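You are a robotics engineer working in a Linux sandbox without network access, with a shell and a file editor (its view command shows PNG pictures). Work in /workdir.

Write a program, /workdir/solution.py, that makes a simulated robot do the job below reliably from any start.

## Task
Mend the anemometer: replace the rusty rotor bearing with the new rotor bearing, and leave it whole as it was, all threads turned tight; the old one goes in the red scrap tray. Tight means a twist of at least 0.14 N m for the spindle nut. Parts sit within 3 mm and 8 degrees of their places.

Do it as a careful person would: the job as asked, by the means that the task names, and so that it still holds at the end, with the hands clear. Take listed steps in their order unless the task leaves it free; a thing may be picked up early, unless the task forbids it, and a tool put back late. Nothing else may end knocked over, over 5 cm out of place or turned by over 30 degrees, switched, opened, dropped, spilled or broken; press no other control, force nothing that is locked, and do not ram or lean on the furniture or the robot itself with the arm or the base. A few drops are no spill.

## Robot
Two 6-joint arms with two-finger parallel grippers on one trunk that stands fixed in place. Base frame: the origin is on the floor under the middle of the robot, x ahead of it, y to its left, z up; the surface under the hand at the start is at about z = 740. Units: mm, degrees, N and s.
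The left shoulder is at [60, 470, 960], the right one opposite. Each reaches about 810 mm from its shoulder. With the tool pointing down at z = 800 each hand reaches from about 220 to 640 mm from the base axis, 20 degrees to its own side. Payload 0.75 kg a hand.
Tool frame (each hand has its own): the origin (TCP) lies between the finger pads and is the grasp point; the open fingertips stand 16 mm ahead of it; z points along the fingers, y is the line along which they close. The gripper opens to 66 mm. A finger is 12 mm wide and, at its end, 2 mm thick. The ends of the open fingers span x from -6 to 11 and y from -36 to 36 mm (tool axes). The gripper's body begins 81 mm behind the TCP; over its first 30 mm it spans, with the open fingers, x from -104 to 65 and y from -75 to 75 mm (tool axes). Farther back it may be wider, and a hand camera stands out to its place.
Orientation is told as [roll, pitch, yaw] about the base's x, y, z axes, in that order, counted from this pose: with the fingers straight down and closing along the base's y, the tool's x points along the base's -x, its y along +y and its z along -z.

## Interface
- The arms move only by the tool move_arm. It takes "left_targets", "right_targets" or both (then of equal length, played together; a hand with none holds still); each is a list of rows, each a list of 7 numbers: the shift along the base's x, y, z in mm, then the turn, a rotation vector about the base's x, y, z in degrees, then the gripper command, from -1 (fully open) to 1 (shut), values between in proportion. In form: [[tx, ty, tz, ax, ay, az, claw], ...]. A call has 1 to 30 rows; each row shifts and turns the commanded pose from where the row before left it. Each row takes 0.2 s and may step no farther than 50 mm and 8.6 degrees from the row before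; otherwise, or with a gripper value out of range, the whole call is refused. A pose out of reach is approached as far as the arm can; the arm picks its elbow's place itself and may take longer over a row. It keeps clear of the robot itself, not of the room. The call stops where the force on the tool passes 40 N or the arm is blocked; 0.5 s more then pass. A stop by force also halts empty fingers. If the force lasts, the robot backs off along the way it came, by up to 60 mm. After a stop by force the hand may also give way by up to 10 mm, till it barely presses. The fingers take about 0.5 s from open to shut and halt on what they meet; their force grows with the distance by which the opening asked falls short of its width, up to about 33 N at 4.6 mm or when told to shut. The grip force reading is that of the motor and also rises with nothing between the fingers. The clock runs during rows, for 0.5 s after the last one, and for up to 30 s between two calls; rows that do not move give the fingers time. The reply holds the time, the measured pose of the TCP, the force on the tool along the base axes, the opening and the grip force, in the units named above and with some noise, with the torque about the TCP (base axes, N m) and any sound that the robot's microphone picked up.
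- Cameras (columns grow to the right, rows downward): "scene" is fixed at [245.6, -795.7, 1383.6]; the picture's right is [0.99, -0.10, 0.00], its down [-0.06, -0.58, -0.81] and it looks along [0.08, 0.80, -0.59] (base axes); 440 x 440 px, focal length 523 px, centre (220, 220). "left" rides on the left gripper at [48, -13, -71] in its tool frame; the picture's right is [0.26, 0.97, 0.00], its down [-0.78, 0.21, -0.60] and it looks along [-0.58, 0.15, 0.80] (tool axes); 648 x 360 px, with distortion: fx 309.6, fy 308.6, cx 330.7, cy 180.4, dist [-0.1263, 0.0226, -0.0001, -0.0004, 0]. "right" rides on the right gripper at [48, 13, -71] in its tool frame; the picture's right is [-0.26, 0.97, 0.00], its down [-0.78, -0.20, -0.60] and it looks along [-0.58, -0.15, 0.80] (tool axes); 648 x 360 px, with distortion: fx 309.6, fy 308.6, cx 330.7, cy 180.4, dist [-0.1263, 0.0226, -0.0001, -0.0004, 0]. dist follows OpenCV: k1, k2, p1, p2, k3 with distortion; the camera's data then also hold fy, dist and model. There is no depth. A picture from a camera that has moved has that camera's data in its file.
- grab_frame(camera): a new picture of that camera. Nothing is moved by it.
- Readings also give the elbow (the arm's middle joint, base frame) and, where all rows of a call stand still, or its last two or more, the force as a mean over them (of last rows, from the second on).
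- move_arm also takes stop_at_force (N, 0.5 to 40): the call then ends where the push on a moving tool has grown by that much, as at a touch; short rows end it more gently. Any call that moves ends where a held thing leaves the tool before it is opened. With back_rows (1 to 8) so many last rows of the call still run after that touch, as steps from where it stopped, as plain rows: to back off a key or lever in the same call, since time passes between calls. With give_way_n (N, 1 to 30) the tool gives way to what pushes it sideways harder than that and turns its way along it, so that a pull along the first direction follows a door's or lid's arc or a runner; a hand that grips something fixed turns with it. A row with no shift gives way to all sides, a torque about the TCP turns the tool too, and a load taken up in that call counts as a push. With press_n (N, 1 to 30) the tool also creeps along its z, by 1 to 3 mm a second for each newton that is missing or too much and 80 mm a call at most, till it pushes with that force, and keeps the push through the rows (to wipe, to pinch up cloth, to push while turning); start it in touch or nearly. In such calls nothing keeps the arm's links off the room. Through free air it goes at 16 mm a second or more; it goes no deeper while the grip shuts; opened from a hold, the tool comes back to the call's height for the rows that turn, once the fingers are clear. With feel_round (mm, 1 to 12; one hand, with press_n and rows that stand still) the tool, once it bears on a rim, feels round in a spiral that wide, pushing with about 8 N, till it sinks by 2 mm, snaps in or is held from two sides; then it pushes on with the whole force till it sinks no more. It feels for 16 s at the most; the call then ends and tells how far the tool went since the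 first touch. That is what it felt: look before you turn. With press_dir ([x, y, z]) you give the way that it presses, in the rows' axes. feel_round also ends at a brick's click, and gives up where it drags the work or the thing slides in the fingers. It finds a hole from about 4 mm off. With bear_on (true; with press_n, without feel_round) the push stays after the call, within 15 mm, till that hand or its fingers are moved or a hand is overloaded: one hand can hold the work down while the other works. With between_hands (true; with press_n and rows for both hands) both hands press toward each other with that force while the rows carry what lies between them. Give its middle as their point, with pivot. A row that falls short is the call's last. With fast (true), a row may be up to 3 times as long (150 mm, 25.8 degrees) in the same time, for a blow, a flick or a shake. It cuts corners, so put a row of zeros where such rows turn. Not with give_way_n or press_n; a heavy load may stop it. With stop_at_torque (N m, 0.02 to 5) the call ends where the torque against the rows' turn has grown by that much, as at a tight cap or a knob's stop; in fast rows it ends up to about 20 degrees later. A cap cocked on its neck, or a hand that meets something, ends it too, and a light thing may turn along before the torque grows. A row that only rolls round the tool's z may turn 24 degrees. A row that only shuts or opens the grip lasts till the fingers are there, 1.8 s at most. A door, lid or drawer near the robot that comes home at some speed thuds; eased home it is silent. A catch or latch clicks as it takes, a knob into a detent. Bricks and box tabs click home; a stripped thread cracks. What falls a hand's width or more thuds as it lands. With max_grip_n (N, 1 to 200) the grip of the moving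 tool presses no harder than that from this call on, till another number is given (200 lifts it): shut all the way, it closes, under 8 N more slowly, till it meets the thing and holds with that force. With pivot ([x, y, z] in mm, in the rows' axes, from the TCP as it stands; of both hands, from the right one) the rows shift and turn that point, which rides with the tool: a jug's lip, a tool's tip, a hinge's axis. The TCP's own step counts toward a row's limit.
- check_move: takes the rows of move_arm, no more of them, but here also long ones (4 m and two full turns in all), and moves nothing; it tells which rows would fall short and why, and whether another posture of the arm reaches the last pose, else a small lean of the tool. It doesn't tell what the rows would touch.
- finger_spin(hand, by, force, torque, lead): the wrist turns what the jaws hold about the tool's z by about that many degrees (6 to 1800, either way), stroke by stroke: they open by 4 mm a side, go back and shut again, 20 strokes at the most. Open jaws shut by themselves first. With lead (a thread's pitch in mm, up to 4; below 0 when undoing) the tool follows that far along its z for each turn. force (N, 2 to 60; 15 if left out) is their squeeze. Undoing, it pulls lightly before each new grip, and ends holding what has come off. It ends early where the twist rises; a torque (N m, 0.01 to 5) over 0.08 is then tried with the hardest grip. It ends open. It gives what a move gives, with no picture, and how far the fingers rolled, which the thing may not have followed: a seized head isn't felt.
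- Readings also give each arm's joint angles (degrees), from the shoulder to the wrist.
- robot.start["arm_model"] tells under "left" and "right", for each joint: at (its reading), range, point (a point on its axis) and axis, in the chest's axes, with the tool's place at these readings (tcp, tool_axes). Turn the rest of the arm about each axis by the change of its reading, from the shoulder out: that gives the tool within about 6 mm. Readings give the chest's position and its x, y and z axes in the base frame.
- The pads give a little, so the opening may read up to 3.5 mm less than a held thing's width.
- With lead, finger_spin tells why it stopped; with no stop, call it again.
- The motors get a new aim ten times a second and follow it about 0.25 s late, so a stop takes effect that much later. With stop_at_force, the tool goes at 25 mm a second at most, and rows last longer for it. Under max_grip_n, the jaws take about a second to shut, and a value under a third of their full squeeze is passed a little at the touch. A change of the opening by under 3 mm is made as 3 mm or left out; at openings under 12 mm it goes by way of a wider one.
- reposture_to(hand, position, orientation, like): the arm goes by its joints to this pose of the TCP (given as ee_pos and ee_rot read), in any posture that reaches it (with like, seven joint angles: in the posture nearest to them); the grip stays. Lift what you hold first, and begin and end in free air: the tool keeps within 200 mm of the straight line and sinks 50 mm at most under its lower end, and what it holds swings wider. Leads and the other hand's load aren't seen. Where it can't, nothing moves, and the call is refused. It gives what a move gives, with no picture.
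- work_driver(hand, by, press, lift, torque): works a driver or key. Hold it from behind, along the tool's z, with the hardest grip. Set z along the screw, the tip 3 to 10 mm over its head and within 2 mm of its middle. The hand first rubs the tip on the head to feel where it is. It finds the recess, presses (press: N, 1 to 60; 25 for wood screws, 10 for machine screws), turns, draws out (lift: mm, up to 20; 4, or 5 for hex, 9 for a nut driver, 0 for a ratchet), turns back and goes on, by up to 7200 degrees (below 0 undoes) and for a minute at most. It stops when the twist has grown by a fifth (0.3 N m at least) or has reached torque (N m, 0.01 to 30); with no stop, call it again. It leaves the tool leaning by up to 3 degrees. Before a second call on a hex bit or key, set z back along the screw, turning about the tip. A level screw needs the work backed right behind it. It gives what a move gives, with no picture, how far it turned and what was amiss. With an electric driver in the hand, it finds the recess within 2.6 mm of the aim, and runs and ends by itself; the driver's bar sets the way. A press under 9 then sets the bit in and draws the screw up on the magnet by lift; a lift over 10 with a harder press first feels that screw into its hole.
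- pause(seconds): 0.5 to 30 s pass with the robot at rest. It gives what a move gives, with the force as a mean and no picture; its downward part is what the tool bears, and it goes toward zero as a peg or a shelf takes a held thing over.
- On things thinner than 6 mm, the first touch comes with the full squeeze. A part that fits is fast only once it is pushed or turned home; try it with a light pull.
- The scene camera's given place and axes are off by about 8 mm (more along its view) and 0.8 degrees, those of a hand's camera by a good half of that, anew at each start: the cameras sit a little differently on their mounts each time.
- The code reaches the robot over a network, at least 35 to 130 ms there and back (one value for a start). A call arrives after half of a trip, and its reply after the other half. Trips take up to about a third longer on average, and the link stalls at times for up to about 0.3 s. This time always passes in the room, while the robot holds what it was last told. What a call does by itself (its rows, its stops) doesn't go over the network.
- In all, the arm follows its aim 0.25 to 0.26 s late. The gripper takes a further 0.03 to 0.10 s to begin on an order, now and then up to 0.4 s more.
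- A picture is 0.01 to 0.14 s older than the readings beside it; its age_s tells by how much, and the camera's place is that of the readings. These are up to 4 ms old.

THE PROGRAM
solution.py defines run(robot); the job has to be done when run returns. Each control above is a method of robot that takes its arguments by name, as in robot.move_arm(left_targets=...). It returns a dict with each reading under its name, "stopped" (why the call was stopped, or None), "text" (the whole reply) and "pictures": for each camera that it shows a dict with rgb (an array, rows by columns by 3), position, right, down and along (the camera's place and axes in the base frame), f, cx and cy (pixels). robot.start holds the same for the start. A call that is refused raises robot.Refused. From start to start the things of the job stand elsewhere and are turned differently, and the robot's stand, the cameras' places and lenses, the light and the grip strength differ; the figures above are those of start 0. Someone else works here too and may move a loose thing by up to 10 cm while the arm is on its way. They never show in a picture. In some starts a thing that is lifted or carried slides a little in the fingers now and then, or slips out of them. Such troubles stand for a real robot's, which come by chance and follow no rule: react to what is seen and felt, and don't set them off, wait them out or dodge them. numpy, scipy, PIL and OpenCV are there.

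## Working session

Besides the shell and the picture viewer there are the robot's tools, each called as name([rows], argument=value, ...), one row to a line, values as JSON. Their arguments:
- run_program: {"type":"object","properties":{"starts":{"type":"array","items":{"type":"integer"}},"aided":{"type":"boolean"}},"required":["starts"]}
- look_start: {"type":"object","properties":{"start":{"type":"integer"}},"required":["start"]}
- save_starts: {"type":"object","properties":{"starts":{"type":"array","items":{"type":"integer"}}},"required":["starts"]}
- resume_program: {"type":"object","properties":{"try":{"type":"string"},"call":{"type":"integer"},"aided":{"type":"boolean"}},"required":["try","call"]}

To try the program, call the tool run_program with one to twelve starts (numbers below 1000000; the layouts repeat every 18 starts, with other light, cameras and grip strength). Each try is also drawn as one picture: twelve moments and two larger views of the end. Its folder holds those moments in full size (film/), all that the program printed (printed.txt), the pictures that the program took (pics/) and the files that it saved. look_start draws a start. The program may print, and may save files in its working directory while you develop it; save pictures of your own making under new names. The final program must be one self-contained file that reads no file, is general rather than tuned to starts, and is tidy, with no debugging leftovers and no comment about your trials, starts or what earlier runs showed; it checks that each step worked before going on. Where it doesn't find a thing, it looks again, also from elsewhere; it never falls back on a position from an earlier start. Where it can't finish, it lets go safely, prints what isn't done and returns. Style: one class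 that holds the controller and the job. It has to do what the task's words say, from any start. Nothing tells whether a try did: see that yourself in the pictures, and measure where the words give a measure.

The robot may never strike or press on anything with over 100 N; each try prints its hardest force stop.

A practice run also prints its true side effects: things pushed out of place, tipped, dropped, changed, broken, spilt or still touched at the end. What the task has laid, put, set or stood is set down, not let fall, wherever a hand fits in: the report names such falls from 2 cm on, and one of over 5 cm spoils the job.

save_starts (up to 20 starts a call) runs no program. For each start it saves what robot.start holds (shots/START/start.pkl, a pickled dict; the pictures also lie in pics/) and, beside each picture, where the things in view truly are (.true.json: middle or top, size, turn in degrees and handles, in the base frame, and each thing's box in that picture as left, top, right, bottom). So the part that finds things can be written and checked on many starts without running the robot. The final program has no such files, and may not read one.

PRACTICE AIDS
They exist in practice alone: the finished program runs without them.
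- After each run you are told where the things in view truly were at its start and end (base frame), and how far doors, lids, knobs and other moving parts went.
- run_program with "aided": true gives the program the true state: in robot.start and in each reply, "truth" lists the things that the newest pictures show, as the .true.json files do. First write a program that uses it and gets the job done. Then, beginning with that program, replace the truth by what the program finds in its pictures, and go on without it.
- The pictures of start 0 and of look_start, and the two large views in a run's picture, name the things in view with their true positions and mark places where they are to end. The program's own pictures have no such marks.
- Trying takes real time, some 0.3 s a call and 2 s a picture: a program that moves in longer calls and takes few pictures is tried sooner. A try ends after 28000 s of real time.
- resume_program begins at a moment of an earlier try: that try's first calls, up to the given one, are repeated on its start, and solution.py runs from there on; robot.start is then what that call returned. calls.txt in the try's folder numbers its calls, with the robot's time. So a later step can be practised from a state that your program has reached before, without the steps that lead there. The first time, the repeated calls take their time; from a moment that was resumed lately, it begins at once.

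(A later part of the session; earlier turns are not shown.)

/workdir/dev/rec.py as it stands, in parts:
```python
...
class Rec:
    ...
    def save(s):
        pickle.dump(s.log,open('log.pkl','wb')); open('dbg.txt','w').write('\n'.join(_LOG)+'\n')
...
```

```bash
cd /workdir; sed -n 1000,1480p solution.py
```

```text
    def guided(self):
        """The pose of the part that the hand holds or pushes."""
        return self.tool() @ self.grasp

    def pose_of(self, name):
        if name == self.held:
            return self.guided()
        return self.body @ self.stack[name] if name in self.stack else self.loose[name]

    def height_of(self, name):
        """How far the part's underside is above the board."""
        return self.pose_of(name)[2, 3] - self.body[2, 3]

    def axis(self, height, yaw):
        """The pose of a part on the spindle."""
        return self.body @ frame(spin(yaw - yaw_of(self.body)), UP * height)

    def on_spindle(self, pose):
        x, y, z = apply(inverse(self.body), pose[:3, 3])
        return np.hypot(x, y) < 5 and z < SPINDLE_TOP - 1.8

    def put_in_stack(self, name, pose):
        self.loose.pop(name, None)
        self.missing.pop(name, None)
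        self.stack[name] = frame(spin(yaw_of(pose) - yaw_of(self.body)), UP * (pose[2, 3] - self.body[2, 3]))

    def lose(self, name):
        """Note that a thing is no longer where it was."""
        self.missing[name] = self.pose_of(name)[:3, 3]
        self.loose.pop(name, None)
        self.stack.pop(name, None)
        if name in PARTS:
            self.tumbled.add(name)
        if name == self.held:
            self.held = None

    def doubt(self, name):
        """Note that what was taken for a loose thing is not it, so that the next search passes it over."""
        self.decoys += self.things(name in self.loose and name)
        self.lose(name)

    def forget_board(self):
        """Note that the loose things may all have been moved."""
        self.missing.update({name: self.loose.pop(name)[:3, 3] for name in list(self.loose)})

    def from_spindle(self, place):
        return np.linalg.norm((place - self.body[:3, 3])[:2])

    def assembly(self):
        """The body with the parts that are on it, in the body's frame."""
        return SHAPES["body"] + [solid for name, pose in self.stack.items() for solid in moved(SHAPES[name], pose)]

    def things(self, *names):
        return [(SHAPES[name], self.body if name == "body" else self.pose_of(name)) for name in names if name]

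    def all_but(self, *names):
        """The shapes and poses of all other known things that are not in the hand."""
        return self.things(*(name for name in ("body", *self.stack, *self.loose) if name not in names))

    def obstacles(self, things):
        """Points on these things, and on slopes behind and beside the board, where other things may stand."""
        (near, _), (far, end) = BOARD_CORNERS
        slopes = [[far + 20 + z / 2, y, z] for y in range(-500, 501, 20) for z in range(40, 301, 20)]
        slopes += [[x, side * (end + 20 + z / 2), z]
                   for x in range(near, far + 150, 20) for z in range(40, 301, 20) for side in (-1, 1)]
        return np.vstack([apply(self.body, slopes)] + [apply(pose, outline_of(shape)) for shape, pose in things])

    def on_board(self, points, margin=0):
        flat = apply(inverse(self.body), points)[..., :2]
        return ((flat > BOARD_CORNERS[0] + margin) & (flat < BOARD_CORNERS[1] - margin)).all(-1)

    def ground_at(self, place, name=None):
        """The height and the stuff of what a thing at this place lies on."""
        level = self.body[2, 3]
        if name in ("tray", "rotor"):
            return level, "board"
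        if "tray" in self.loose and (np.abs(apply(inverse(self.loose["tray"]), place)[:2]) < TRAY_INSIDE).all():
            return level + TRAY_FLOOR, "red"
        if np.abs(apply(inverse(self.body), place)[:2]).max() < PLATE_EDGE:
            return level + PLATE_TOP, "plate"
        return level - (0 if self.on_board(place) else BOARD_THICKNESS), "board"

    # -- looking ------------------------------------------------------------------------------

    def look(self):
        """A picture from the working hand, with the camera's true pose and the fingers hidden."""
        self.call("pause", seconds=0.5)
        self.check_hold()
        view = make_view(self.robot.grab_frame(camera=self.hand)["pictures"][self.hand])
        view.joints, view.opening = self.joints(), self.read("gripper_width")
        return self.placed(view)

    def placed(self, view):
        view.tool = forward(self.chain, view.joints + self.errors)[0]
        view.pose = view.tool @ self.mount
        view.hidden[:] = 0
        for side in (-1, 1):
            hide(view, apply(view.tool, np.vstack(finger_lines(view.opening, side, 70))), 5)
        return view

    def see_rotor(self, view, wide=False):
        """Bring the yaw of the rotor on the spindle up to date."""
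        view = without(view, *self.things(*(name for name in self.stack if name != "rotor")))
        pose, prior = self.pose_of("rotor"), beliefs(1, [0.5, 0.5, 10])
        found = fit(view, SHAPES["rotor"], pose, prior)
        if wide or found.match < 0.7:
            turned = [pose @ frame(spin(yaw)) for yaw in range(-60, 60, 4)]
            found = search(view, SHAPES["rotor"], turned, 1, 3, prior, 3)
        if found is not None:
            self.stack["rotor"][:3, :3] = spin(yaw_of(inverse(self.body) @ found.pose))

    def see_body(self, view, tilt=0.4):
        """Bring the body's pose up to date; False if the picture does not show it."""
        view, expected = without(view, *self.things(self.held)), upright(self.body)
        prior = beliefs(4, [tilt, tilt, 3])
        if "rotor" in self.stack:
            self.see_rotor(view)
        found = fit(view, self.assembly(), expected, prior)
        if found.match < 0.7:
            lifted = [shifted(expected, UP * lift) for lift in ((0, 5, 10) if tilt > 1 else (0,))]
            found = search(view, self.assembly(), lifted, 24, 2, prior, 3) or found
        if found.match > 0.6:
            self.body = found.pose
        return found.match > 0.6

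    def see_held(self, view):
        """Bring the held part's pose in the fingers up to date; False if the picture does not show it."""
        shape, guess = SHAPES[self.held], view.tool @ self.grasp
        prior = beliefs([4, 0.5, 4], [0.6, 6, 5])
        found = fit(view, shape, guess, prior)
        if found.match < 0.75:
            guesses = [guess @ twist([0, 0, z, 0, tilt * DEG, 0]) for z in range(-12, 13, 3) for tilt in (-20, 0, 20)]
            other = search(view, shape, guesses, 9, 1.5, prior, 4)
            found = other if other is not None and other.match > found.match else found
        if found.match > 0.5:
            self.grasp = inverse(view.tool) @ found.pose
        return found.match > 0.5

    def see_on_spindle(self, view, name):
        """Look for a part anywhere along the spindle; True if it is there."""
        yaws = [yaw_of(self.pose_of(name))] if name in self.stack else range(0, 120, 10) if name == "rotor" else [0]
        poses = [self.axis(height, yaw) for height in range(PARTS[name].seat, SPINDLE_TOP, 3) for yaw in yaws]
        found = search(view, SHAPES[name], poses, 2, 1, beliefs([1, 1, 6], [4, 4, 10]), 4)
        if found is None or not self.on_spindle(found.pose):
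            return False
        self.put_in_stack(name, found.pose)
        return True

    def fit_loose(self, view, name, poses, ground):
        """The best fit, if any, of a loose thing near these resting poses, which have the same tilt."""
        shape, axes, view.ground = SHAPES[name], np.kron(np.eye(2), poses[0][:3, :3]), ground[1]
        prior = axes.T @ beliefs([8, 8, 1.5], [3, 3, 10] if 25 < tilt_of(poses[0]) < 155 else [1, 1, 10]) @ axes
        found = search(view, shape, poses, 16, 4 if is_large(shape) else 2, prior, 6)
        if found is None or not self.on_board(found.pose[:3, 3], -BEYOND_BOARD):
            return []
        found.merit -= 0.02 * abs(lowest(shape, found.pose) - lowest(shape, poses[0]))
        found.merit -= 0.02 * abs(self.ground_at(middle_of(name, found.pose), name)[0] - ground[0])
        return [found]

    def fit_any_way(self, view, name, places):
        """The fits of a loose thing near these places; one that has tumbled may lie any way up."""
        grounds, fits = [self.ground_at(place, name) for place in places], []
        for ground, tilt in product(set(grounds), PARTS[name].tilts if name in self.tumbled else (0,)):
            spots = [[*place[:2], ground[0]] for place, other in zip(places, grounds) if other == ground]
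            fits += self.fit_loose(view, name, resting_poses(name, tilt, spots), ground)
        return fits

    def note_best(self, name, fits):
        if fits:
            self.loose[name] = max(fits, key=lambda found: found.merit).pose
            self.missing.pop(name, None)
        return bool(fits)

    def spots_like(self, view, name):
        """Places round the board, on a coarse grid, where the picture has the thing's colour."""
        rows, columns = view.hidden.shape
        pixels = np.mgrid[0:columns:3, 0:rows:3].reshape(2, -1).T
        places = at_height(view, pixels, self.body[2, 3] + 12)
        shown = in_sight(view, pixels) & self.on_board(places, -BEYOND_BOARD)
        if not shown.any():
            return []
        places = places[shown][stands_out(SHAPES[name], sample(view.rgb, pixels[shown]))]
        cells, counts = np.unique(np.round(places / 28), axis=0, return_counts=True)
        cells, counts = cells[counts > 3] * 28, counts[counts > 3]
        return cells[np.lexsort([-counts, ~self.on_board(cells, 10)])[:40]]

    def see_loose(self, view, name):
        """Search the whole picture for a loose thing; True if it is there."""
        view = without(view, *self.things(self.held), *self.all_but(name), *self.decoys)
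        fits = self.fit_any_way(view, name, self.spots_like(view, name))
        if self.note_best(name, fits):
            fits += self.fit_any_way(view, name, [middle_of(name, self.loose[name])])
        return self.note_best(name, fits)

    def see_again(self, view, name):
        """Bring a loose thing's pose up to date; False if it is not in its place any more.

        Which way up a part lies is judged anew only from above, where its ends cannot be mistaken.
        """
        clear, place = without(view, *self.things(self.held), *self.all_but(name)), middle_of(name, self.loose[name])
        ground = self.ground_at(place, name)
        fits = self.fit_loose(clear, name, settled_poses(name, self.loose[name], ground[0]), ground)
        for found in fits:
            found.merit += 0.05
        if name in self.tumbled and unit(view.pose[:3, 3] - place)[2] > 0.7:
            fits += self.fit_any_way(clear, name, [place])
        if self.note_best(name, fits):
            return True
        if name in PARTS and tilt_of(self.loose[name]) > 25 or not self.see_loose(view, name):
            self.doubt(name)
        return False

    def see_tray(self):
        """Look at the whole tray from beside it, as a part of it leaves its pose open."""
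        for aside in (160, 190, -170):
            place = self.loose["tray"][:3, 3]
            yaw = self.outward(place)
            self.travel(self.within_reach(tool_pose(place + spin(yaw) @ [-10, -self.side * aside, 240], yaw)))
            view = self.look()
            if self.held:
                self.see_held(view)
            if not self.see_loose(view, "tray"):
                return self.lose("tray")
            rim = pixels_of(view, apply(self.loose["tray"], outline_of(SHAPES["tray"])))
            if in_sight(without(view, *self.things(self.held)), rim).mean() > 0.95:
                break
        return None

    def lookouts(self, near):
        """Poses from which the camera covers the board, the nearest to this place first."""
        for swing, across in ((0, (130, -50)), (70, (250, 130, 10, -110)), (-70, (250, 130, 10, -110))):
            targets = [apply(self.body, [x, self.side * y, 0]) for x in (-130, -40, 50) for y in across]
            for target in sorted(targets, key=lambda target: np.linalg.norm(target - near)):
                yaw = yaw_of(self.body) + swing
                pose = tool_pose(target + spin(yaw) @ [-40, 0, 215], yaw)
                if np.linalg.norm((pose[:3, 3] - self.shoulder)[:2]) < 600 and abs(self.swing(pose)) < 140:
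                    yield self.within_reach(pose)

    def survey(self):
        """Search the spindle and the board for the things that are missing; True if all are found."""
        for name, place in list(self.missing.items()):
            if self.from_spindle(place) < 40:
                self.travel(self.viewpoint(0, 175, 10))
                view = self.look()
                self.see_body(view)
                self.see_on_spindle(view, name)
        for pose in self.lookouts(next(iter(self.missing.values()), self.body[:3, 3])):
            if not self.missing:
                break
            self.travel(pose)
            view = self.look()
            if "rotor" in self.stack:
                self.see_rotor(view)
            if "tray" in [name for name in list(self.missing) if self.see_loose(view, name)]:
                self.see_tray()
        return not self.missing

    # -- finding the anemometer and calibrating on it -----------------------------------------

    def step_aside(self):
        self.go(tool_pose([280, 380 * self.side, 1080], 0))

    def overviews(self):
        """Pictures of the table: the scene camera's first, then those of each hand."""
        yield make_view(self.robot.grab_frame(camera="scene")["pictures"]["scene"])
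        yield make_view(self.robot.start["pictures"]["scene"])
        for hand in ("right", "left"):
            self.use(hand)
            for x, y in ((330, 130), (420, 150), (250, 150), (330, 330), (440, 330)):
                self.go(tool_pose([x, y * self.side, 1020], 0))
                view = self.look()
                self.step_aside()
                yield view

    def mast(self):
        """The assembly without the rotor's arms and cups, whose yaw may be any."""
        return SHAPES["body"] + [solid for name, pose in self.stack.items()
                                 for solid in moved(SHAPES[name][:1] if name != "nut" else SHAPES[name], pose)] \
            + moved(SHAPES["cowl"][1:2], self.stack["cowl"])

    def find_anemometer(self):
        """Find it roughly, and choose the hand on its side."""
        for hand in ("left", "right"):
            self.use(hand)
            self.step_aside()
        poses = [frame(spin(yaw), [420, y, BOARD_HEIGHT]) for y in (-320, 0, 320) for yaw in range(-45, 45, 15)]
        for view in self.overviews():
            found = search(view, self.mast(), poses, 160, 7, beliefs([15, 15, 5], [3, 3, 10]), 8)
            if found is not None:
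                place = np.r_[found.pose[:2, 3], BOARD_HEIGHT]
                self.body = frame(spin(bearing_of(place) + wrap(yaw_of(found.pose) - bearing_of(place), 90)), place)
                return self.use("left" if place[1] > 0 else "right")
        raise RuntimeError("cannot find the anemometer")

    def adjust(self, sightings, fingers):
        """Find the joints' errors, the camera's mount and the body's pose that explain the sightings."""
        body, mount = self.body, self.given_mount

        def weighed(seen, pose):
            scale = np.linalg.cholesky(seen.information + beliefs(50, 30)).T
            return scale @ offset(inverse(seen.pose) @ pose, np.eye(4))

        def misses(x):
            camera, thing = mount @ twist(x[6:12]), body @ twist(x[12:])
            rows = [weighed(seen, inverse(forward(self.chain, seen.joints + x[:6])[0] @ camera) @ thing)
                    for seen in sightings]
            rows += [weighed(seen, inverse(camera)) for seen in fingers]
            lean = thing[:2, 2] / (0.1 * DEG)
            return np.r_[np.concatenate(rows) / 2, x[:12] / spread[:12], lean]

        spread = np.r_[0.01 * DEG, [2 * DEG] * 5, [5] * 3, [0.6 * DEG] * 3, [20] * 3, [3 * DEG] * 3]
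        start = np.r_[self.errors, offset(inverse(mount) @ self.mount, np.eye(4)), np.zeros(6)]
        x = least_squares(misses, start, x_scale=spread, loss="soft_l1", f_scale=2, max_nfev=30).x
        self.errors, self.mount, self.body = x[:6], mount @ twist(x[6:12]), body @ twist(x[12:])

    def viewpoint(self, swing, height, back):
        """A reachable pose from which the camera faces the anemometer."""
        yaw = self.outward(self.body[:3, 3]) + swing
        place = self.body[:3, 3] + spin(yaw) @ [-back, 0, height]
        for nearer in range(0, 81, 10):
            pose = tool_pose(place + nearer * unit((self.shoulder - place) * [1, 1, 0]), yaw)
            if self.joints_for(pose) is not None:
                return pose
        return self.within_reach(pose)

    def calibrate(self):
        """Look at the anemometer from several sides and learn the arm's errors from it."""
        sightings, fingers = [], []
        self.swing_to(self.viewpoint(0, 230, 90))
        for place in ((0, 230, 90), (-45, 210, 60), (-70, 180, 10), (-15, 175, 15), (0, 190, 150), (45, 200, 70),
                      (70, 180, 15), (20, 175, 40), (-30, 220, 110), (30, 220, 110), (-90, 190, 50), (90, 190, 50)):
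            swing, height, back = place
            self.go(self.viewpoint(swing, height if sightings else max(height, 220), back))
            view = self.look()
            seen = fit_fingers(view)
            if seen.match > 0.75:
                fingers.append(seen)
                if not sightings:
                    self.mount = inverse(seen.pose)
                    view = self.placed(view)
            shape, radius = (self.assembly(), 36 if len(sightings) < 3 else 10) if sightings else (self.mast(), 80)
            found = search(view, shape, [self.body], radius, 3, beliefs(15, 5), 2, WIDE_REACHES)
            if found is not None:
                sightings.append(SimpleNamespace(pose=inverse(view.pose) @ found.pose, joints=view.joints,
                                                 information=found.information))
                self.adjust(sightings, fingers)
                self.see_rotor(self.placed(view), wide=len(sightings) == 1)
            if len(sightings) == 8:
                break
        if len(sightings) < 5 or not fingers:
            raise RuntimeError("cannot see the anemometer well enough")
        self.rotor_yaw = yaw_of(self.stack["rotor"])

    def feel_friction(self):
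        """Learn what the force reads while the tool rises and sinks freely over the anemometer."""
        self.travel(self.viewpoint(0, 155, 0))
        readings = []
        for rise in (4, 4, 4, 4, -4, -4, -4, -4):
            self.go(shifted(self.tool(), UP * rise), pace=4, rest=1)
            readings.append(self.read("force")[2])
        self.rising, self.sinking = np.mean(readings[1:4]), np.mean(readings[5:])

    # -- taking and setting down --------------------------------------------------------------

    def grips(self, name, pose, swing):
        """The ways to take a part, each with its cost: first those that let the hand set it upright."""
        yaws, leans = self.outward(pose[:3, 3]) + np.arange(-135, 136, 15), LEANS
        if name == "rotor" and tilt_of(pose) > 90:
            yaws, leans = yaw_of(pose) + np.array([0, 120, 240]), (0, 8, 16, -8, -16, -48)
        elif name == "rotor":
            yaws, leans = yaw_of(pose) + np.array([60, 180, 300]), (0, 8, 16, -8, -16)
        elif 25 < tilt_of(pose) < 155:
            yaws = bearing_of(pose[:3, 2]) + np.array([0, 180])
        grips = []
        for yaw, lean in product(yaws, (0,) if name in self.stack else leans):
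            grip = grip_pose(name, pose, yaw, lean)
            cost = 0.3 * abs(lean) + 8 * (lean != 0) + 0.03 * abs(self.swing(grip) - swing)
            if name != "rusty bearing":
                ways = ways_down(name, grasp_of(name, grip, pose))
                cost += min(abs(way.tilt) + 0.5 * way.fall + max(0, abs(way.lean) - 32) / 3 for way in ways)
            grips.append((cost, grip))
        return sorted(grips, key=lambda entry: entry[0])

    def clearance(self, name, grip, points, least):
        """The hand's distance from the points on its way to the grip and back; None if too small or out of reach."""
        clearance = np.inf
        for back, rise in product((0, 38), range(0, 121, 30)):
            pose = shifted(backed(grip, back), UP * rise)
            clearance = min(clearance, hand_clearance(pose, PARTS[name].width + 14, points))
            if clearance < least:
                return None
        near = grip, backed(grip, 20), shifted(grip, UP * 45)
        return clearance if all(self.joints_for(pose) is not None for pose in near) else None

    def plan_grip(self, name, swing=0.0, gone=()):
        """The best grip that is within reach and clear of other things, but for those gone; None if there is none."""
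        pose = self.pose_of(name)
        points = self.obstacles(self.things(*self.loose) if name in self.stack else self.all_but(name, *gone))
        middle = middle_of(name, pose)
        above = points[points[:, 2] > middle[2] + 40] - middle
        if np.hypot(*above[:, :2].T).min() < PARTS[name].width / 2 + 2:
            return None
        best, least = None, np.inf
        for cost, grip in self.grips(name, pose, swing):
            if cost > least:
                break
            clearance = self.clearance(name, grip, points, 0.5)
            if clearance is not None and cost + max(0, 12 - clearance) < least:
                best, least = grip, cost + max(0, 12 - clearance)
        return best

    def approach(self, name):
        """Hover near the part and see where it is now; gives the grip."""
        grip = self.plan_grip(name)
        for _ in range(4):
            if grip is None:
                break
            self.travel(self.within_reach(backed(grip, 38)))
            self.set_opening(PARTS[name].width + 14)
            view = self.look()
            seen = self.see_body(view) if name in self.stack else self.see_again(view, name)
            if name in self.missing:
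                raise InterruptedError(f"the {name} is no longer in its place")
            planned, grip = grip, self.plan_grip(name, self.swing(grip))
            if seen and grip is not None and np.linalg.norm(offset(grip, planned)[3:]) < 20 * DEG:
                return grip
        raise InterruptedError(f"the {name} cannot be got at")

    def close_on(self, name):
        """Shut the fingers on the part that stands between them."""
        self.set_opening(0)
        if abs(self.read("gripper_width") - PARTS[name].width) > 4:
            self.doubt(name)
            raise InterruptedError(f"the fingers did not close on the {name}")
        self.grasp = grasp_of(name, self.tool(), self.pose_of(name))
        self.stack.pop(name, None)
        self.loose.pop(name, None)
        self.held, self.decoys = name, []

    def take(self, name):
        grip = self.approach(name)
        self.go(backed(grip, 20), backed(grip, 4), pace=10)
        self.settle(grip)
        if self.tool()[2, 3] > grip[2, 3] + 6:
            self.forget_board()
            raise InterruptedError(f"the fingers met something on their way to the {name}")
        self.close_on(name)

    def nudge(self, goal, rise, slack):
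        """Move the guided part up or down a little, and toward the goal's axis where it is off by over the slack."""
        miss = offset(goal, self.guided())
        shift = np.clip(0.8 * beyond(miss[:2], slack), -6, 6)
        rotation = np.r_[beyond(miss[3:5], 1.5 * DEG), beyond(miss[5:], DEG) * (self.held == "rotor")]
        self.trim(self.grasp[:3, 3], np.r_[shift, 0], np.clip(0.7 * rotation, -3 * DEG, 3 * DEG), rise)

    def lower(self, goal, force, slack):
        """Lower the guided part along the goal's axis till it is pushed back with this force; gives the height left."""
        for _ in range(50):
            left = self.guided()[2, 3] - goal[2, 3]
            if self.push() > force or left < -3:
                break
            self.nudge(goal, -np.clip(left / 2, 2.5, 5), slack)
        return left

    def ease_off(self):
        """Take the pressure off the guided part."""
        place = self.guided()
        for _ in range(16):
            if self.push() < 2:
                break
            self.nudge(place, np.clip(self.push() / 3, 2, 5), 0.7)

    def let_go(self):
        self.ease_off()
        name, self.held = self.held, None
        if self.on_spindle(self.guided()):
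            self.put_in_stack(name, self.guided())
        else:
            self.loose[name] = self.guided()
        self.set_opening(PARTS[name].width + 12)
```

```bash
cd /workdir; sed -n 1480,1932p solution.py
```

```text
    def rise(self, height):
        self.go(self.within_reach(shifted(self.tool(), UP * height)), pace=12)

    def free_places(self, name, settings, things, gap, farthest, step):
        """The settings, each turned outward, on spots of the board that keep this gap to the things; handiest first."""
        outline = outline_of(SHAPES[name], 10)
        settings = [(pose, np.vstack([apply(pose, outline), apply(landing(name, pose), outline)])) for pose in settings]
        tree = cKDTree(np.vstack([apply(pose, outline_of(shape) * scale)[:, :2]
                                  for shape, pose in things for scale in (1, 0.6, 0.2)]))
        spots = apply(self.body, [[x, y, 0] for x in range(-160, 101, step) for y in range(-320, 321, step)
                                  if np.hypot(x, y) > UNDER_ROTOR + 10])
        reach = np.linalg.norm((spots - self.shoulder)[:, :2], axis=1)
        free = (reach > 290) & (reach < farthest) & (tree.query(spots[:, :2])[0] > gap + 14)
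        order = np.argsort(np.linalg.norm(spots - self.body[:3, 3], axis=1) + np.abs(reach - 440))
        for spot, (setting, footprint) in product(spots[order[free[order]]], settings):
            turned = frame(spin(self.outward(spot)), spot)
            placed = apply(turned, footprint)
            if self.on_board(placed, 25 * (name != "rotor")).all() and tree.query(placed[:, :2])[0].min() > gap:
                yield turned @ setting

    def find_room(self, name, grasp, lean, next_lean, reserved):
        """A pose on the board where the hand can put the part down at one lean and take it again at the next."""
        if max(abs(lean), abs(next_lean)) > 20:
            swings, demands = range(-140, 141, 10), ((20, 580, 7, 20), (8, 580, 5, 10))
        else:
            swings, demands = range(-60, 61, 20), ((40, 530, 15, 10), (28, 560, 12, 10), (15, 580, 7, 10))
        settings = [setting_pose(name, grasp, np.zeros(3), swing, lean) for swing in sorted(swings, key=abs)]
        things = self.all_but(name)
        points = self.obstacles(things)
        for gap, farthest, least, step in demands:
            for pose in self.free_places(name, settings, things + reserved, gap, farthest, step):
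                tool = pose @ inverse(grasp)
                if all(self.clearance(name, grip, points, least) is not None
                       and self.joints_for(shifted(grip, [-15, 0, 0])) is not None
                       for grip in (tool, grip_pose(name, landing(name, pose), yaw_of(tool) + 180, next_lean))):
                    return pose
        return None

    def plan_parking(self, name, grasp, reserved):
        """Where and how to put a part down, so that it stands or can be stood up with the next grip."""
        steep = np.array([48, 0] if name == "rotor" else [40, 32, 0])
        for way in ways_down(name, grasp):
            for next_lean in -np.sign(way.tilt) * steep if way.tilt else (0,):
                pose = self.find_room(name, grasp, way.lean, next_lean, reserved)
                if pose is not None:
                    return pose
        raise RuntimeError(f"there is no room to put the {name} down")

    def plan_scrapping(self):
        """The middle of the tray, with the fingers opening along its length if the arm can reach that."""
        tray = self.loose["tray"]
        place, outward = tray[:3, 3] + UP * TRAY_FLOOR, self.outward(tray[:3, 3])
        lengthwise = outward + wrap(yaw_of(tray) + 90 - outward, 180)
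        for yaw, lean in [(lengthwise, 0)] + [(outward, lean) for lean in (0, 8, 16, 24, -8, -16, -24)]:
            pose = setting_pose(self.held, self.grasp, place, yaw, lean)
            if all(self.joints_for(shifted(pose, UP * z) @ inverse(self.grasp)) is not None for z in (0, 45)):
                return pose
        raise RuntimeError("the tray is out of reach")

    def is_bare(self, view, name, pose):
        """Whether the picture shows nothing but board where the part is to stand."""
        middle = middle_of(name, pose)[:2]
        outline = apply(pose, outline_of(SHAPES[name], 3))[:, :2] - middle
        points = middle + np.vstack([outline + margin * unit(outline) for margin in (-10, 0, 12, 25)])
        pixels = pixels_of(view, np.c_[points, np.full(len(points), self.body[2, 3])])
        tones = sample(view.tones, pixels)[in_sight(without(view, *self.things(name), *self.all_but()), pixels)]
        return len(tones) < 10 or (np.abs(tones - np.median(tones, axis=0)) > (45, 25)).any(1).mean() < 0.03

    def plan_place(self):
        """Where the held part is to go; room is kept for the rotor while that has yet to come off."""
        reserved = []
        if "rotor" in self.stack and self.seated < 2:
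            grasp = inverse(grip_pose("rotor", np.eye(4), 180))
            reserved = [(SHAPES["rotor"], self.plan_parking("rotor", grasp, []))]
        return self.plan_parking(self.held, self.grasp, reserved)

    def over_board(self):
        """Bring the held part to just above a free place on the board; gives that place."""
        for attempt in range(2):
            place = self.plan_place()
            tool = shifted(place, UP * 120) @ inverse(self.grasp)
            self.travel(self.within_reach(tool_pose(tool[:3, 3], yaw_of(tool) + 180)))
            view = self.look()
            self.see_held(view)
            if attempt or self.is_bare(view, self.held, place):
                break
            self.forget_board()
            self.survey()
        self.travel(shifted(place, UP * 45) @ inverse(self.grasp))
        self.go(shifted(place, UP * 18) @ inverse(self.grasp), pace=12)
        return place

    def over_tray(self):
        """Bring the held part to just above the middle of the tray; gives its place there."""
        if "tray" in self.loose:
            self.see_tray()
        if "tray" in self.missing:
            self.survey()
        if "tray" in self.missing:
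            raise RuntimeError("cannot find the tray")
        self.travel(shifted(self.plan_scrapping(), UP * 45) @ inverse(self.grasp))
        view = without(self.look(), *self.things(self.held))
        found = fit(view, SHAPES["tray"], self.loose["tray"], beliefs([3, 3, 1.5], [1, 1, 3]), (20, 15) + WIDE_REACHES)
        if found.match < 0.5:
            raise InterruptedError("the tray is no longer in its place")
        self.loose["tray"] = found.pose
        return self.plan_scrapping()

    def set_down(self):
        """Put the rusty bearing into the tray or another part onto the board, and see that it stays there."""
        name = self.held
        place = self.over_tray() if name == "rusty bearing" else self.over_board()
        if self.lower(place, 3.5, 2.0) > 6:
            raise InterruptedError(f"the {name} met something on its way down")
        self.let_go()
        if topples(name, place):
            self.lose(name)
            return self.go(self.within_reach(backed(self.tool(), 90)), pace=6)
        if tilt_of(self.loose[name]) > 10:
            self.tumbled.add(name)
        self.go(self.within_reach(backed(self.tool(), 45)), pace=12)
        self.scrapped = self.scrapped or name == "rusty bearing"
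        self.see_again(self.look(), name)

    # -- taking apart -------------------------------------------------------------------------

    def body_lift(self, level):
        """How far the body has been dragged up from this level."""
        view, body = self.look(), self.body
        self.see_held(view)
        if self.see_body(view) or self.see_body(view, tilt=3):
            lift = self.body[2, 3] - level
        else:
            lift = 5.0 if self.pull() > 5 else 0.0
        self.body = body
        return lift

    def draw_off(self):
        """Lift the held part off the spindle; one that sits tight is twisted to and fro meanwhile."""
        name = self.held
        view = self.look()
        self.see_held(view)
        self.see_body(view)
        self.body = upright(self.body)
        level, axis = self.body[2, 3], self.axis(0, yaw_of(self.guided()))
        tight, lift, next_look = False, 0.0, self.height_of(name) + 3
        for _ in range(90):
            height = self.height_of(name)
            if height > SPINDLE_TOP + 8 + lift and lift < 4 and self.pull() < 6:
                return
            if tight and height < SPINDLE_TOP - 3 + lift:
                way = -150 if self.swing(self.tool()) > 0 else 150
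                rise = np.clip(6 - 2 * lift - max(0, self.pull() - 3) / 2, -2, 6)
                self.roll(way, 22, rise / 2)
                self.roll(-way, 22, rise / 2)
                if np.linalg.norm(offset(axis, self.guided())[:2]) > 2.5:
                    self.nudge(axis, 0, 1.0)
            else:
                self.nudge(axis, 3 if height < PARTS[name].seat + 8 else 5, 1.0)
            if tight or self.pull() > 3.5 or self.height_of(name) > next_look:
                lift, next_look = self.body_lift(level), self.height_of(name) + 14
                tight = tight or lift > 1.5 or self.pull() > 5
                if lift > 4:
                    self.nudge(axis, 2 - lift, 1.0)
                elif tight and self.on_spindle(self.guided()) and not self.sits_well():
                    raise InterruptedError(f"the {name} has slid in the fingers")
        raise RuntimeError(f"the {name} does not come off the spindle")

    def sits_well(self):
        """Whether the held part is still deep enough between the pads, and in their middle."""
        x, _, z = self.grasp[:3, 3]
        return -1.5 < x < 6 and z < FINGERTIP + PARTS[self.held].fingertips + 6

    def grip_nut(self, swing):
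        """Wind the open hand round to this swing and take the nut."""
        self.roll(swing - self.swing(self.tool()), 22)
        self.settle(grip_pose("nut", self.pose_of("nut"), yaw_of(self.tool()) + 180) @ frame(None, [0.6, 0, 0]))
        self.close_on("nut")

    def release_nut(self, height):
        self.held, self.stack["nut"] = None, frame(None, UP * height)
        self.set_opening(PARTS["nut"].width + 12)

    def unscrew(self):
        """Turn the nut stroke by stroke till it can be lifted."""
        seat = PARTS["nut"].seat
        self.go(shifted(self.approach("nut"), UP * 6), pace=10)
        for _ in range(16):
            height = self.height_of("nut")
            self.grip_nut(-STROKE / 2)
            before = self.tool()[2, 3]
            self.roll(STROKE, 16)
            height = min(height + THREAD_PITCH * STROKE / 360, seat + THREAD_LENGTH)
            if height > seat + THREAD_LENGTH - 0.3 and self.nut_lifts(before):
                return
            self.release_nut(height)
        raise RuntimeError("the nut does not come off")

    def nut_lifts(self, start):
        """Pull lightly; if the body comes along, lower it again."""
        level, axis = self.body[2, 3], self.axis(0, yaw_of(self.pose_of("nut")))
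        for _ in range(8):
            if self.tool()[2, 3] > start + 4.5 or self.pull() > 6:
                break
            self.nudge(axis, 2.5, 2.0)
        lift = self.body_lift(level)
        if self.tool()[2, 3] - start - lift > 3 and lift < 2 and self.pull() < 6:
            return True
        for _ in range(10):
            if self.pull() < 0 and self.tool()[2, 3] < start + 2:
                break
            self.nudge(axis, -2.5, 2.0)
        return False

    def remove(self, name):
        """Take the topmost part off the spindle and put it away."""
        self.seated = min(self.seated, ASSEMBLY.index(name) if name in ASSEMBLY else 0)
        if name == "nut":
            self.unscrew()
        else:
            self.take(name)
        self.draw_off()
        self.set_down()

    # -- putting together ---------------------------------------------------------------------

    def yaw_on_spindle(self, name):
        """The rotor goes back as it stood; the nut starts with the hand wound back for a stroke."""
        straight = self.outward(self.body[:3, 3]) + 180
        if name == "rotor":
            return straight + wrap(yaw_of(self.body) + self.rotor_yaw - straight, 120)
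        return straight + (STROKE / 2 - 5 if name == "nut" else 0)

    def line_up(self, yaw, aside):
        """Bring the held part's bore to just above the spindle's tip; gives the axis to go down along."""
        name = self.held
        self.travel(self.within_reach(self.axis(SPINDLE_TOP + 24, yaw) @ inverse(self.grasp)))
        self.settle(self.axis(SPINDLE_TOP + 20, yaw) @ inverse(self.grasp), self.grasp[:3, 3], 2.0, 5.0)
        view = self.look()
        if not self.see_held(view) or abs(upright_lean(self.grasp)) > 2 * MOST_LEAN:
            raise InterruptedError(f"the {name} does not sit well in the fingers")
        if not self.see_body(view):
            raise InterruptedError("the spindle cannot be made out")
        self.body = upright(self.body)
        axis = shifted(self.axis(0, yaw), aside)
        for _ in range(20):
            gap, miss = self.height_of(name) - SPINDLE_TOP, offset(axis, self.guided())
            lined_up = np.hypot(*miss[:2]) < 0.7 and np.hypot(*miss[3:5]) < 2 * DEG
            if self.push() > 4 or gap < 1 or gap < 5 and lined_up:
                break
            self.nudge(axis, -4 if gap > 9 else -2 if gap > 5 else 0, 0.0)
        return axis

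    def thread_on(self):
        """Slide the held part onto the spindle as far as it goes with a light push."""
        name = self.held
        yaw = self.yaw_on_spindle(name)
        depth = PARTS[name].seat + (THREAD_LENGTH - 2 if name == "nut" else 0)
        for attempt in range(8):
            axis = self.line_up(yaw, spin(140 * attempt) @ [1.2 * (attempt > 1), 0, 0])
            self.lower(shifted(axis, UP * max(depth, SPINDLE_TOP - 10)), 4, 0.4)
            self.see_held(self.look())
            if self.on_spindle(self.guided()):
                if name != "nut":
                    self.lower(self.axis(depth, yaw), 7, 0.5)
                return
            self.ease_off()
            self.rise(20)
        raise RuntimeError(f"the {name} does not go onto the spindle")

    def press_home(self, name):
        """Push a part down onto its seat with the fingertips, one on each side of the spindle."""
        part, yaw = PARTS[name], yaw_of(self.tool())
        self.grasp = frame(np.diag([1.0, -1.0, -1.0]), [3, 0, FINGERTIP + part.height])
        above = self.axis(self.height_of(name) + 10, yaw) @ inverse(self.grasp)
        self.go(above, pace=10)
        self.settle(above, self.grasp[:3, 3], 1.5, 4.0, 1.5)
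        self.set_opening(17)
        self.lower(self.axis(part.seat + 4.5, yaw), 32, 0.7)
        left = self.lower(self.axis(part.seat, yaw), min(self.push() + 4, 28), 0.7)
        self.stack[name][2, 3] = part.seat + max(left, 0)
        self.ease_off()
        self.set_opening(part.width + 14)

    def gap_under(self, name):
        """Look at a part on the spindle from above; gives how far it is from its seat."""
        above = self.axis(self.height_of(name) + (80 if name == "rotor" else 40), 0)
        self.travel(self.within_reach(grip_pose(name, above, yaw_of(self.tool()) + 180)))
        view = self.look()
        self.see_body(view)
        if not self.see_on_spindle(view, name):
            self.lose(name)
            raise InterruptedError(f"the {name} cannot be seen on the spindle")
        return self.height_of(name) - PARTS[name].seat

    def screw_down(self):
        """Turn the nut stroke by stroke till it resists, and then slowly till it is tight."""
        seat, snug = PARTS["nut"].seat, False
        if not self.held:
            self.go(shifted(self.approach("nut"), UP * 6), pace=10)
        for _ in range(14):
            if not self.held:
                self.grip_nut(60 if snug else STROKE / 2 - 5)
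            height, before = self.height_of("nut"), self.swing(self.tool())
            if snug:
                resisted = not self.roll(-100, 4, stop_at_torque=TIGHTENING_TORQUE)
            else:
                resisted = not self.roll(-STROKE, 12, stop_at_torque=0.12)
            turned = (before - self.swing(self.tool()) + 20) % 360 - 20
            self.ease_off()
            self.release_nut(max(seat, height - THREAD_PITCH * turned / 360))
            if snug and resisted:
                return
            snug = resisted
        raise InterruptedError("the nut does not get tight")

    def rotor_turn(self):
        """How far the rotor on the spindle has to be turned to stand as it did."""
        return wrap(self.rotor_yaw - yaw_of(self.stack["rotor"]), 120)

    def install(self, name):
        """Put a part on the spindle and see that it sits on its seat; one taken aslant is first stood up."""
        if name not in self.stack:
            self.fetch(name)
            if self.held != name or abs(upright_lean(self.grasp)) > MOST_LEAN:
                return
            self.thread_on()
        if name == "nut":
            self.screw_down()
        elif self.held:
            self.let_go()
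        if name != "nut" and self.gap_under(name) > 1.5:
            self.press_home(name)
        if name == "rotor" and abs(self.rotor_turn()) > 4:
            self.take(name)
            self.roll(wrap(self.rotor_yaw + yaw_of(self.body) - yaw_of(self.guided()), 120), 5)
            self.let_go()
        if self.gap_under(name) > 1.8:
            raise InterruptedError(f"the {name} does not reach its seat")
        self.stack[name][2, 3] = PARTS[name].seat
        self.seated += 1

    # -- the job ------------------------------------------------------------------------------

    def is_astray(self, name):
        """Whether a loose part has to be moved before the work can go on."""
        if name == "rusty bearing":
            return not self.scrapped
        return self.from_spindle(self.loose[name][:3, 3]) < UNDER_ROTOR

    def covers(self):
        """The parts on the spindle that overhang the board, or have to come off before those that do."""
        return [name for name in ASSEMBLY[1:] if name in self.stack]

    def fetch(self, name):
        """Lift a loose part, or else a part that bars the way to it."""
        self.fetches[name] += 1
        if self.fetches[name] > 10:
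            raise RuntimeError(f"the {name} cannot be taken up the right way")
        place = self.loose[name][:3, 3]
        others = sorted(set(self.loose) - {name, "tray"}, key=lambda n: np.linalg.norm(self.loose[n][:3, 3] - place))
        for choice in [name] + [other for other in others if np.linalg.norm(self.loose[other][:3, 3] - place) < 140]:
            if self.plan_grip(name, gone=[choice]) is not None and self.plan_grip(choice) is not None:
                self.take(choice)
                return self.rise(40)
        if self.covers() and self.plan_grip(name, gone=self.covers() + others) is not None:
            return self.remove(self.covers()[-1])
        if name == "rusty bearing" and self.ground_at(place)[1] == "red":
            self.scrapped = True
        else:
            self.doubt(name)

    def find_missing(self):
        """Search everywhere, also where something was passed over, and at last under the rotor."""
        doubted = bool(self.decoys)
        if self.survey():
            return
        self.decoys = []
        if doubted and self.survey():
            return
        if not self.covers():
            raise RuntimeError("cannot find the " + " and the ".join(self.missing))
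        self.remove(self.covers()[-1])

    def step(self):
        """Do what the state of the work calls for next."""
        if self.held:
            return self.set_down()
        if self.missing:
            return self.find_missing()
        astray = [name for name in PARTS if name in self.loose and self.is_astray(name)]
        if astray:
            return self.fetch(astray[0])
        if self.seated > 1 and "nut" not in self.stack and abs(self.rotor_turn()) > 7:
            self.seated = 1
        top = max(self.stack, key=lambda name: PARTS[name].seat, default=None)
        if top is not None and top not in ASSEMBLY[:self.seated + 1] or "rusty bearing" in self.stack:
            return self.remove(top)
        return self.install(ASSEMBLY[self.seated])

    def get_clear(self):
        """Leave a part that is on the spindle there, and rise from where the hand was stopped."""
        if self.held and self.on_spindle(self.guided()):
            self.let_go()
        if not self.held:
            self.set_opening(max(self.read("gripper_width"), 48))
        self.rise(40)
        self.go(self.within_reach(shifted(self.aloft(self.tool()), UP * 20)))
        self.swing_to(self.within_reach(self.tool()))

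    def work(self):
        setbacks, upset = 0, False
        for _ in range(100):
            try:
                if upset:
                    self.get_clear()
                upset = False
                if self.seated == len(ASSEMBLY):
                    return self.rise(60)
                self.step()
            except InterruptedError:
                setbacks, upset = setbacks + 1, True
                if setbacks > 20:
                    raise
        raise RuntimeError("the work makes no headway")

    def give_up(self, trouble):
        """Put down what is held, get clear and tell what is left undone."""
        for action in (self.get_clear, lambda: self.held and self.set_down(), lambda: self.rise(60)):
            with suppress(InterruptedError, RuntimeError):
                if self.body is not None:
                    action()
        undone = [f"the {name} is not fitted" for name in ASSEMBLY[self.seated:]]
        undone += [] if self.scrapped else ["the rusty bearing is not in the tray"]
        print(f"Stopped because {trouble}. Not done: {'; '.join(undone)}.")

    def mend(self):
        try:
            self.find_anemometer()
            self.calibrate()
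            self.feel_friction()
            self.missing = {name: apply(self.body, [-130, self.side * 130, 0]) for name in ("tray", "new bearing")}
            self.survey()
            self.work()
            print("The anemometer has its new bearing, the nut is tight and the rusty bearing is in the tray.")
        except (InterruptedError, RuntimeError) as trouble:
            self.give_up(trouble)


def run(robot):
    Mender(robot).mend()
```

```bash
cd /workdir/runs/050_start119; ls pics | grep png | tr '\n' ' '; echo; grep -n -v move_arm calls.txt | awk -F: '{print $2}' | awk '$1>250 && $1<520' | grep grab | tr '\n' ';'; ls film; cat /workdir/dev/mk.sh; cat /workdir/dev/e7.py; cat /workdir/dev/br.sh
```

```text
000_left.png 000_right.png 000_scene.png 004_scene.png 009_right.png 013_right.png 016_right.png 020_right.png 024_right.png 027_right.png 031_right.png 035_right.png 050_right.png 053_right.png 059_right.png 123_right.png 125_right.png 130_right.png 133_right.png 148_right.png 152_right.png 158_right.png 164_right.png 173_right.png 178_right.png 192_right.png 197_right.png 202_right.png 210_right.png 217_right.png 225_right.png 231_right.png 245_right.png 249_right.png 255_right.png 263_right.png 266_right.png 269_right.png 275_right.png 279_right.png 285_right.png 289_right.png 293_right.png 299_right.png 303_right.png 308_right.png 314_right.png 318_right.png 323_right.png 328_right.png 334_right.png 338_right.png 342_right.png 348_right.png 353_right.png 357_right.png 363_right.png 367_right.png 371_right.png 375_right.png 380_right.png 384_right.png 387_right.png 390_right.png 393_right.png 396_right.png 399_right.png 403_right.png 424_right.png 429_right.png 440_right.png 446_right.png 460_right.png 464_right.png 475_right.png 482_right.png 497_right.png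 501_right.png 514_right.png 520_right.png 533_right.png 537_right.png 551_right.png 557_right.png 570_right.png 575_right.png 587_right.png 593_right.png 605_right.png 610_right.png 621_right.png 627_right.png 641_right.png 646_right.png 658_right.png 664_right.png 676_right.png 680_right.png 692_right.png 698_right.png 711_right.png 715_right.png 724_right.png 730_right.png 743_right.png 747_right.png 760_right.png 767_right.png 780_right.png 
251 373.2 s grab_frame;255 379.8 s grab_frame;260 387.6 s grab_frame;264 394.2 s grab_frame;269 402.1 s grab_frame;274 409.7 s grab_frame;278 416.3 s grab_frame;283 423.9 s grab_frame;287 430.6 s grab_frame;293 439.2 s grab_frame;297 445.9 s grab_frame;301 452.6 s grab_frame;306 460.3 s grab_frame;311 467.9 s grab_frame;315 474.4 s grab_frame;320 482.2 s grab_frame;324 488.9 s grab_frame;328 495.7 s grab_frame;332 502.3 s grab_frame;336 508.9 s grab_frame;340 515.5 s grab_frame;343 518.2 s grab_frame;346 521.3 s grab_frame;349 524.3 s grab_frame;352 527.0 s grab_frame;355 531.5 s grab_frame;358 537.3 s grab_frame;379 559.2 s grab_frame;383 567.7 s grab_frame;394 583.1 s grab_frame;400 590.7 s grab_frame;413 604.6 s grab_frame;417 608.3 s grab_frame;428 623.5 s grab_frame;434 631.0 s grab_frame;449 647.3 s grab_frame;453 651.0 s grab_frame;465 667.2 s grab_frame;471 674.6 s grab_frame;484 688.6 s grab_frame;488 692.3 s grab_frame;501 709.5 s grab_frame;507 716.9 s grab_frame;00_0s.png
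01_36s.png
02_69s.png
03_107s.png
04_156s.png
05_224s.png
06_346s.png
07_480s.png
08_627s.png
09_735s.png
10_860s.png
11_981s.png
#!/bin/bash
cd /workdir/dev; cat p1_geometry.py p2_shapes.py p3_vision.py p4_job.py > core.py
if [ -n "$1" ]; then cat core.py rec.py "$@" > ../solution.py; else cp core.py ../solution.py; fi
python3 -m py_compile ../solution.py
def mark(m,tag): m.call('pause',seconds=0.5); keep(m,tag)
def job(robot):
    Mender(robot).mend()
#!/bin/bash
# brief log
cd /workdir/runs; d=${1:-$(ls -d 0* 1* 2>/dev/null| tail -1)}; echo $d; grep -v "^    settle\|^    nudge\|^cal\|^  body\|^  lift\|^    twist\|^  stroke\|torque grew\|^  nut lifts\|^  held\|^  lowered\|^friction\|^res \|^found\|^  on spindle\|T body\|T anemometer\|40 plate$\|40 red$" $d/dbg.txt | cut -c1-${W:-170} | sed 's/np.float64//g; s/array//g; s/anemometer //'
```

```bash
cd /workdir/runs/050_start119/pics; python3 -c "
from PIL import Image, ImageDraw
import glob
ns=[249,255,263,266,269,275,279,285,289,293,299,303,308,314,318,323,328,334,338,342,348,353,357,363,367,371,375,380,384,387,390,393,396,399,403,424]
W,H=324,180
im=Image.new('RGB',(W*6,H*6))
for k,n in enumerate(ns):
    a=Image.open(f'{n:03d}_right.png').convert('RGB').resize((W,H))
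    ImageDraw.Draw(a).text((4,4),str(n),fill=(255,255,0))
    im.paste(a,(W*(k%6),H*(k//6)))
im.save('/tmp/m119.png')
"
```

```text
(no output)
```

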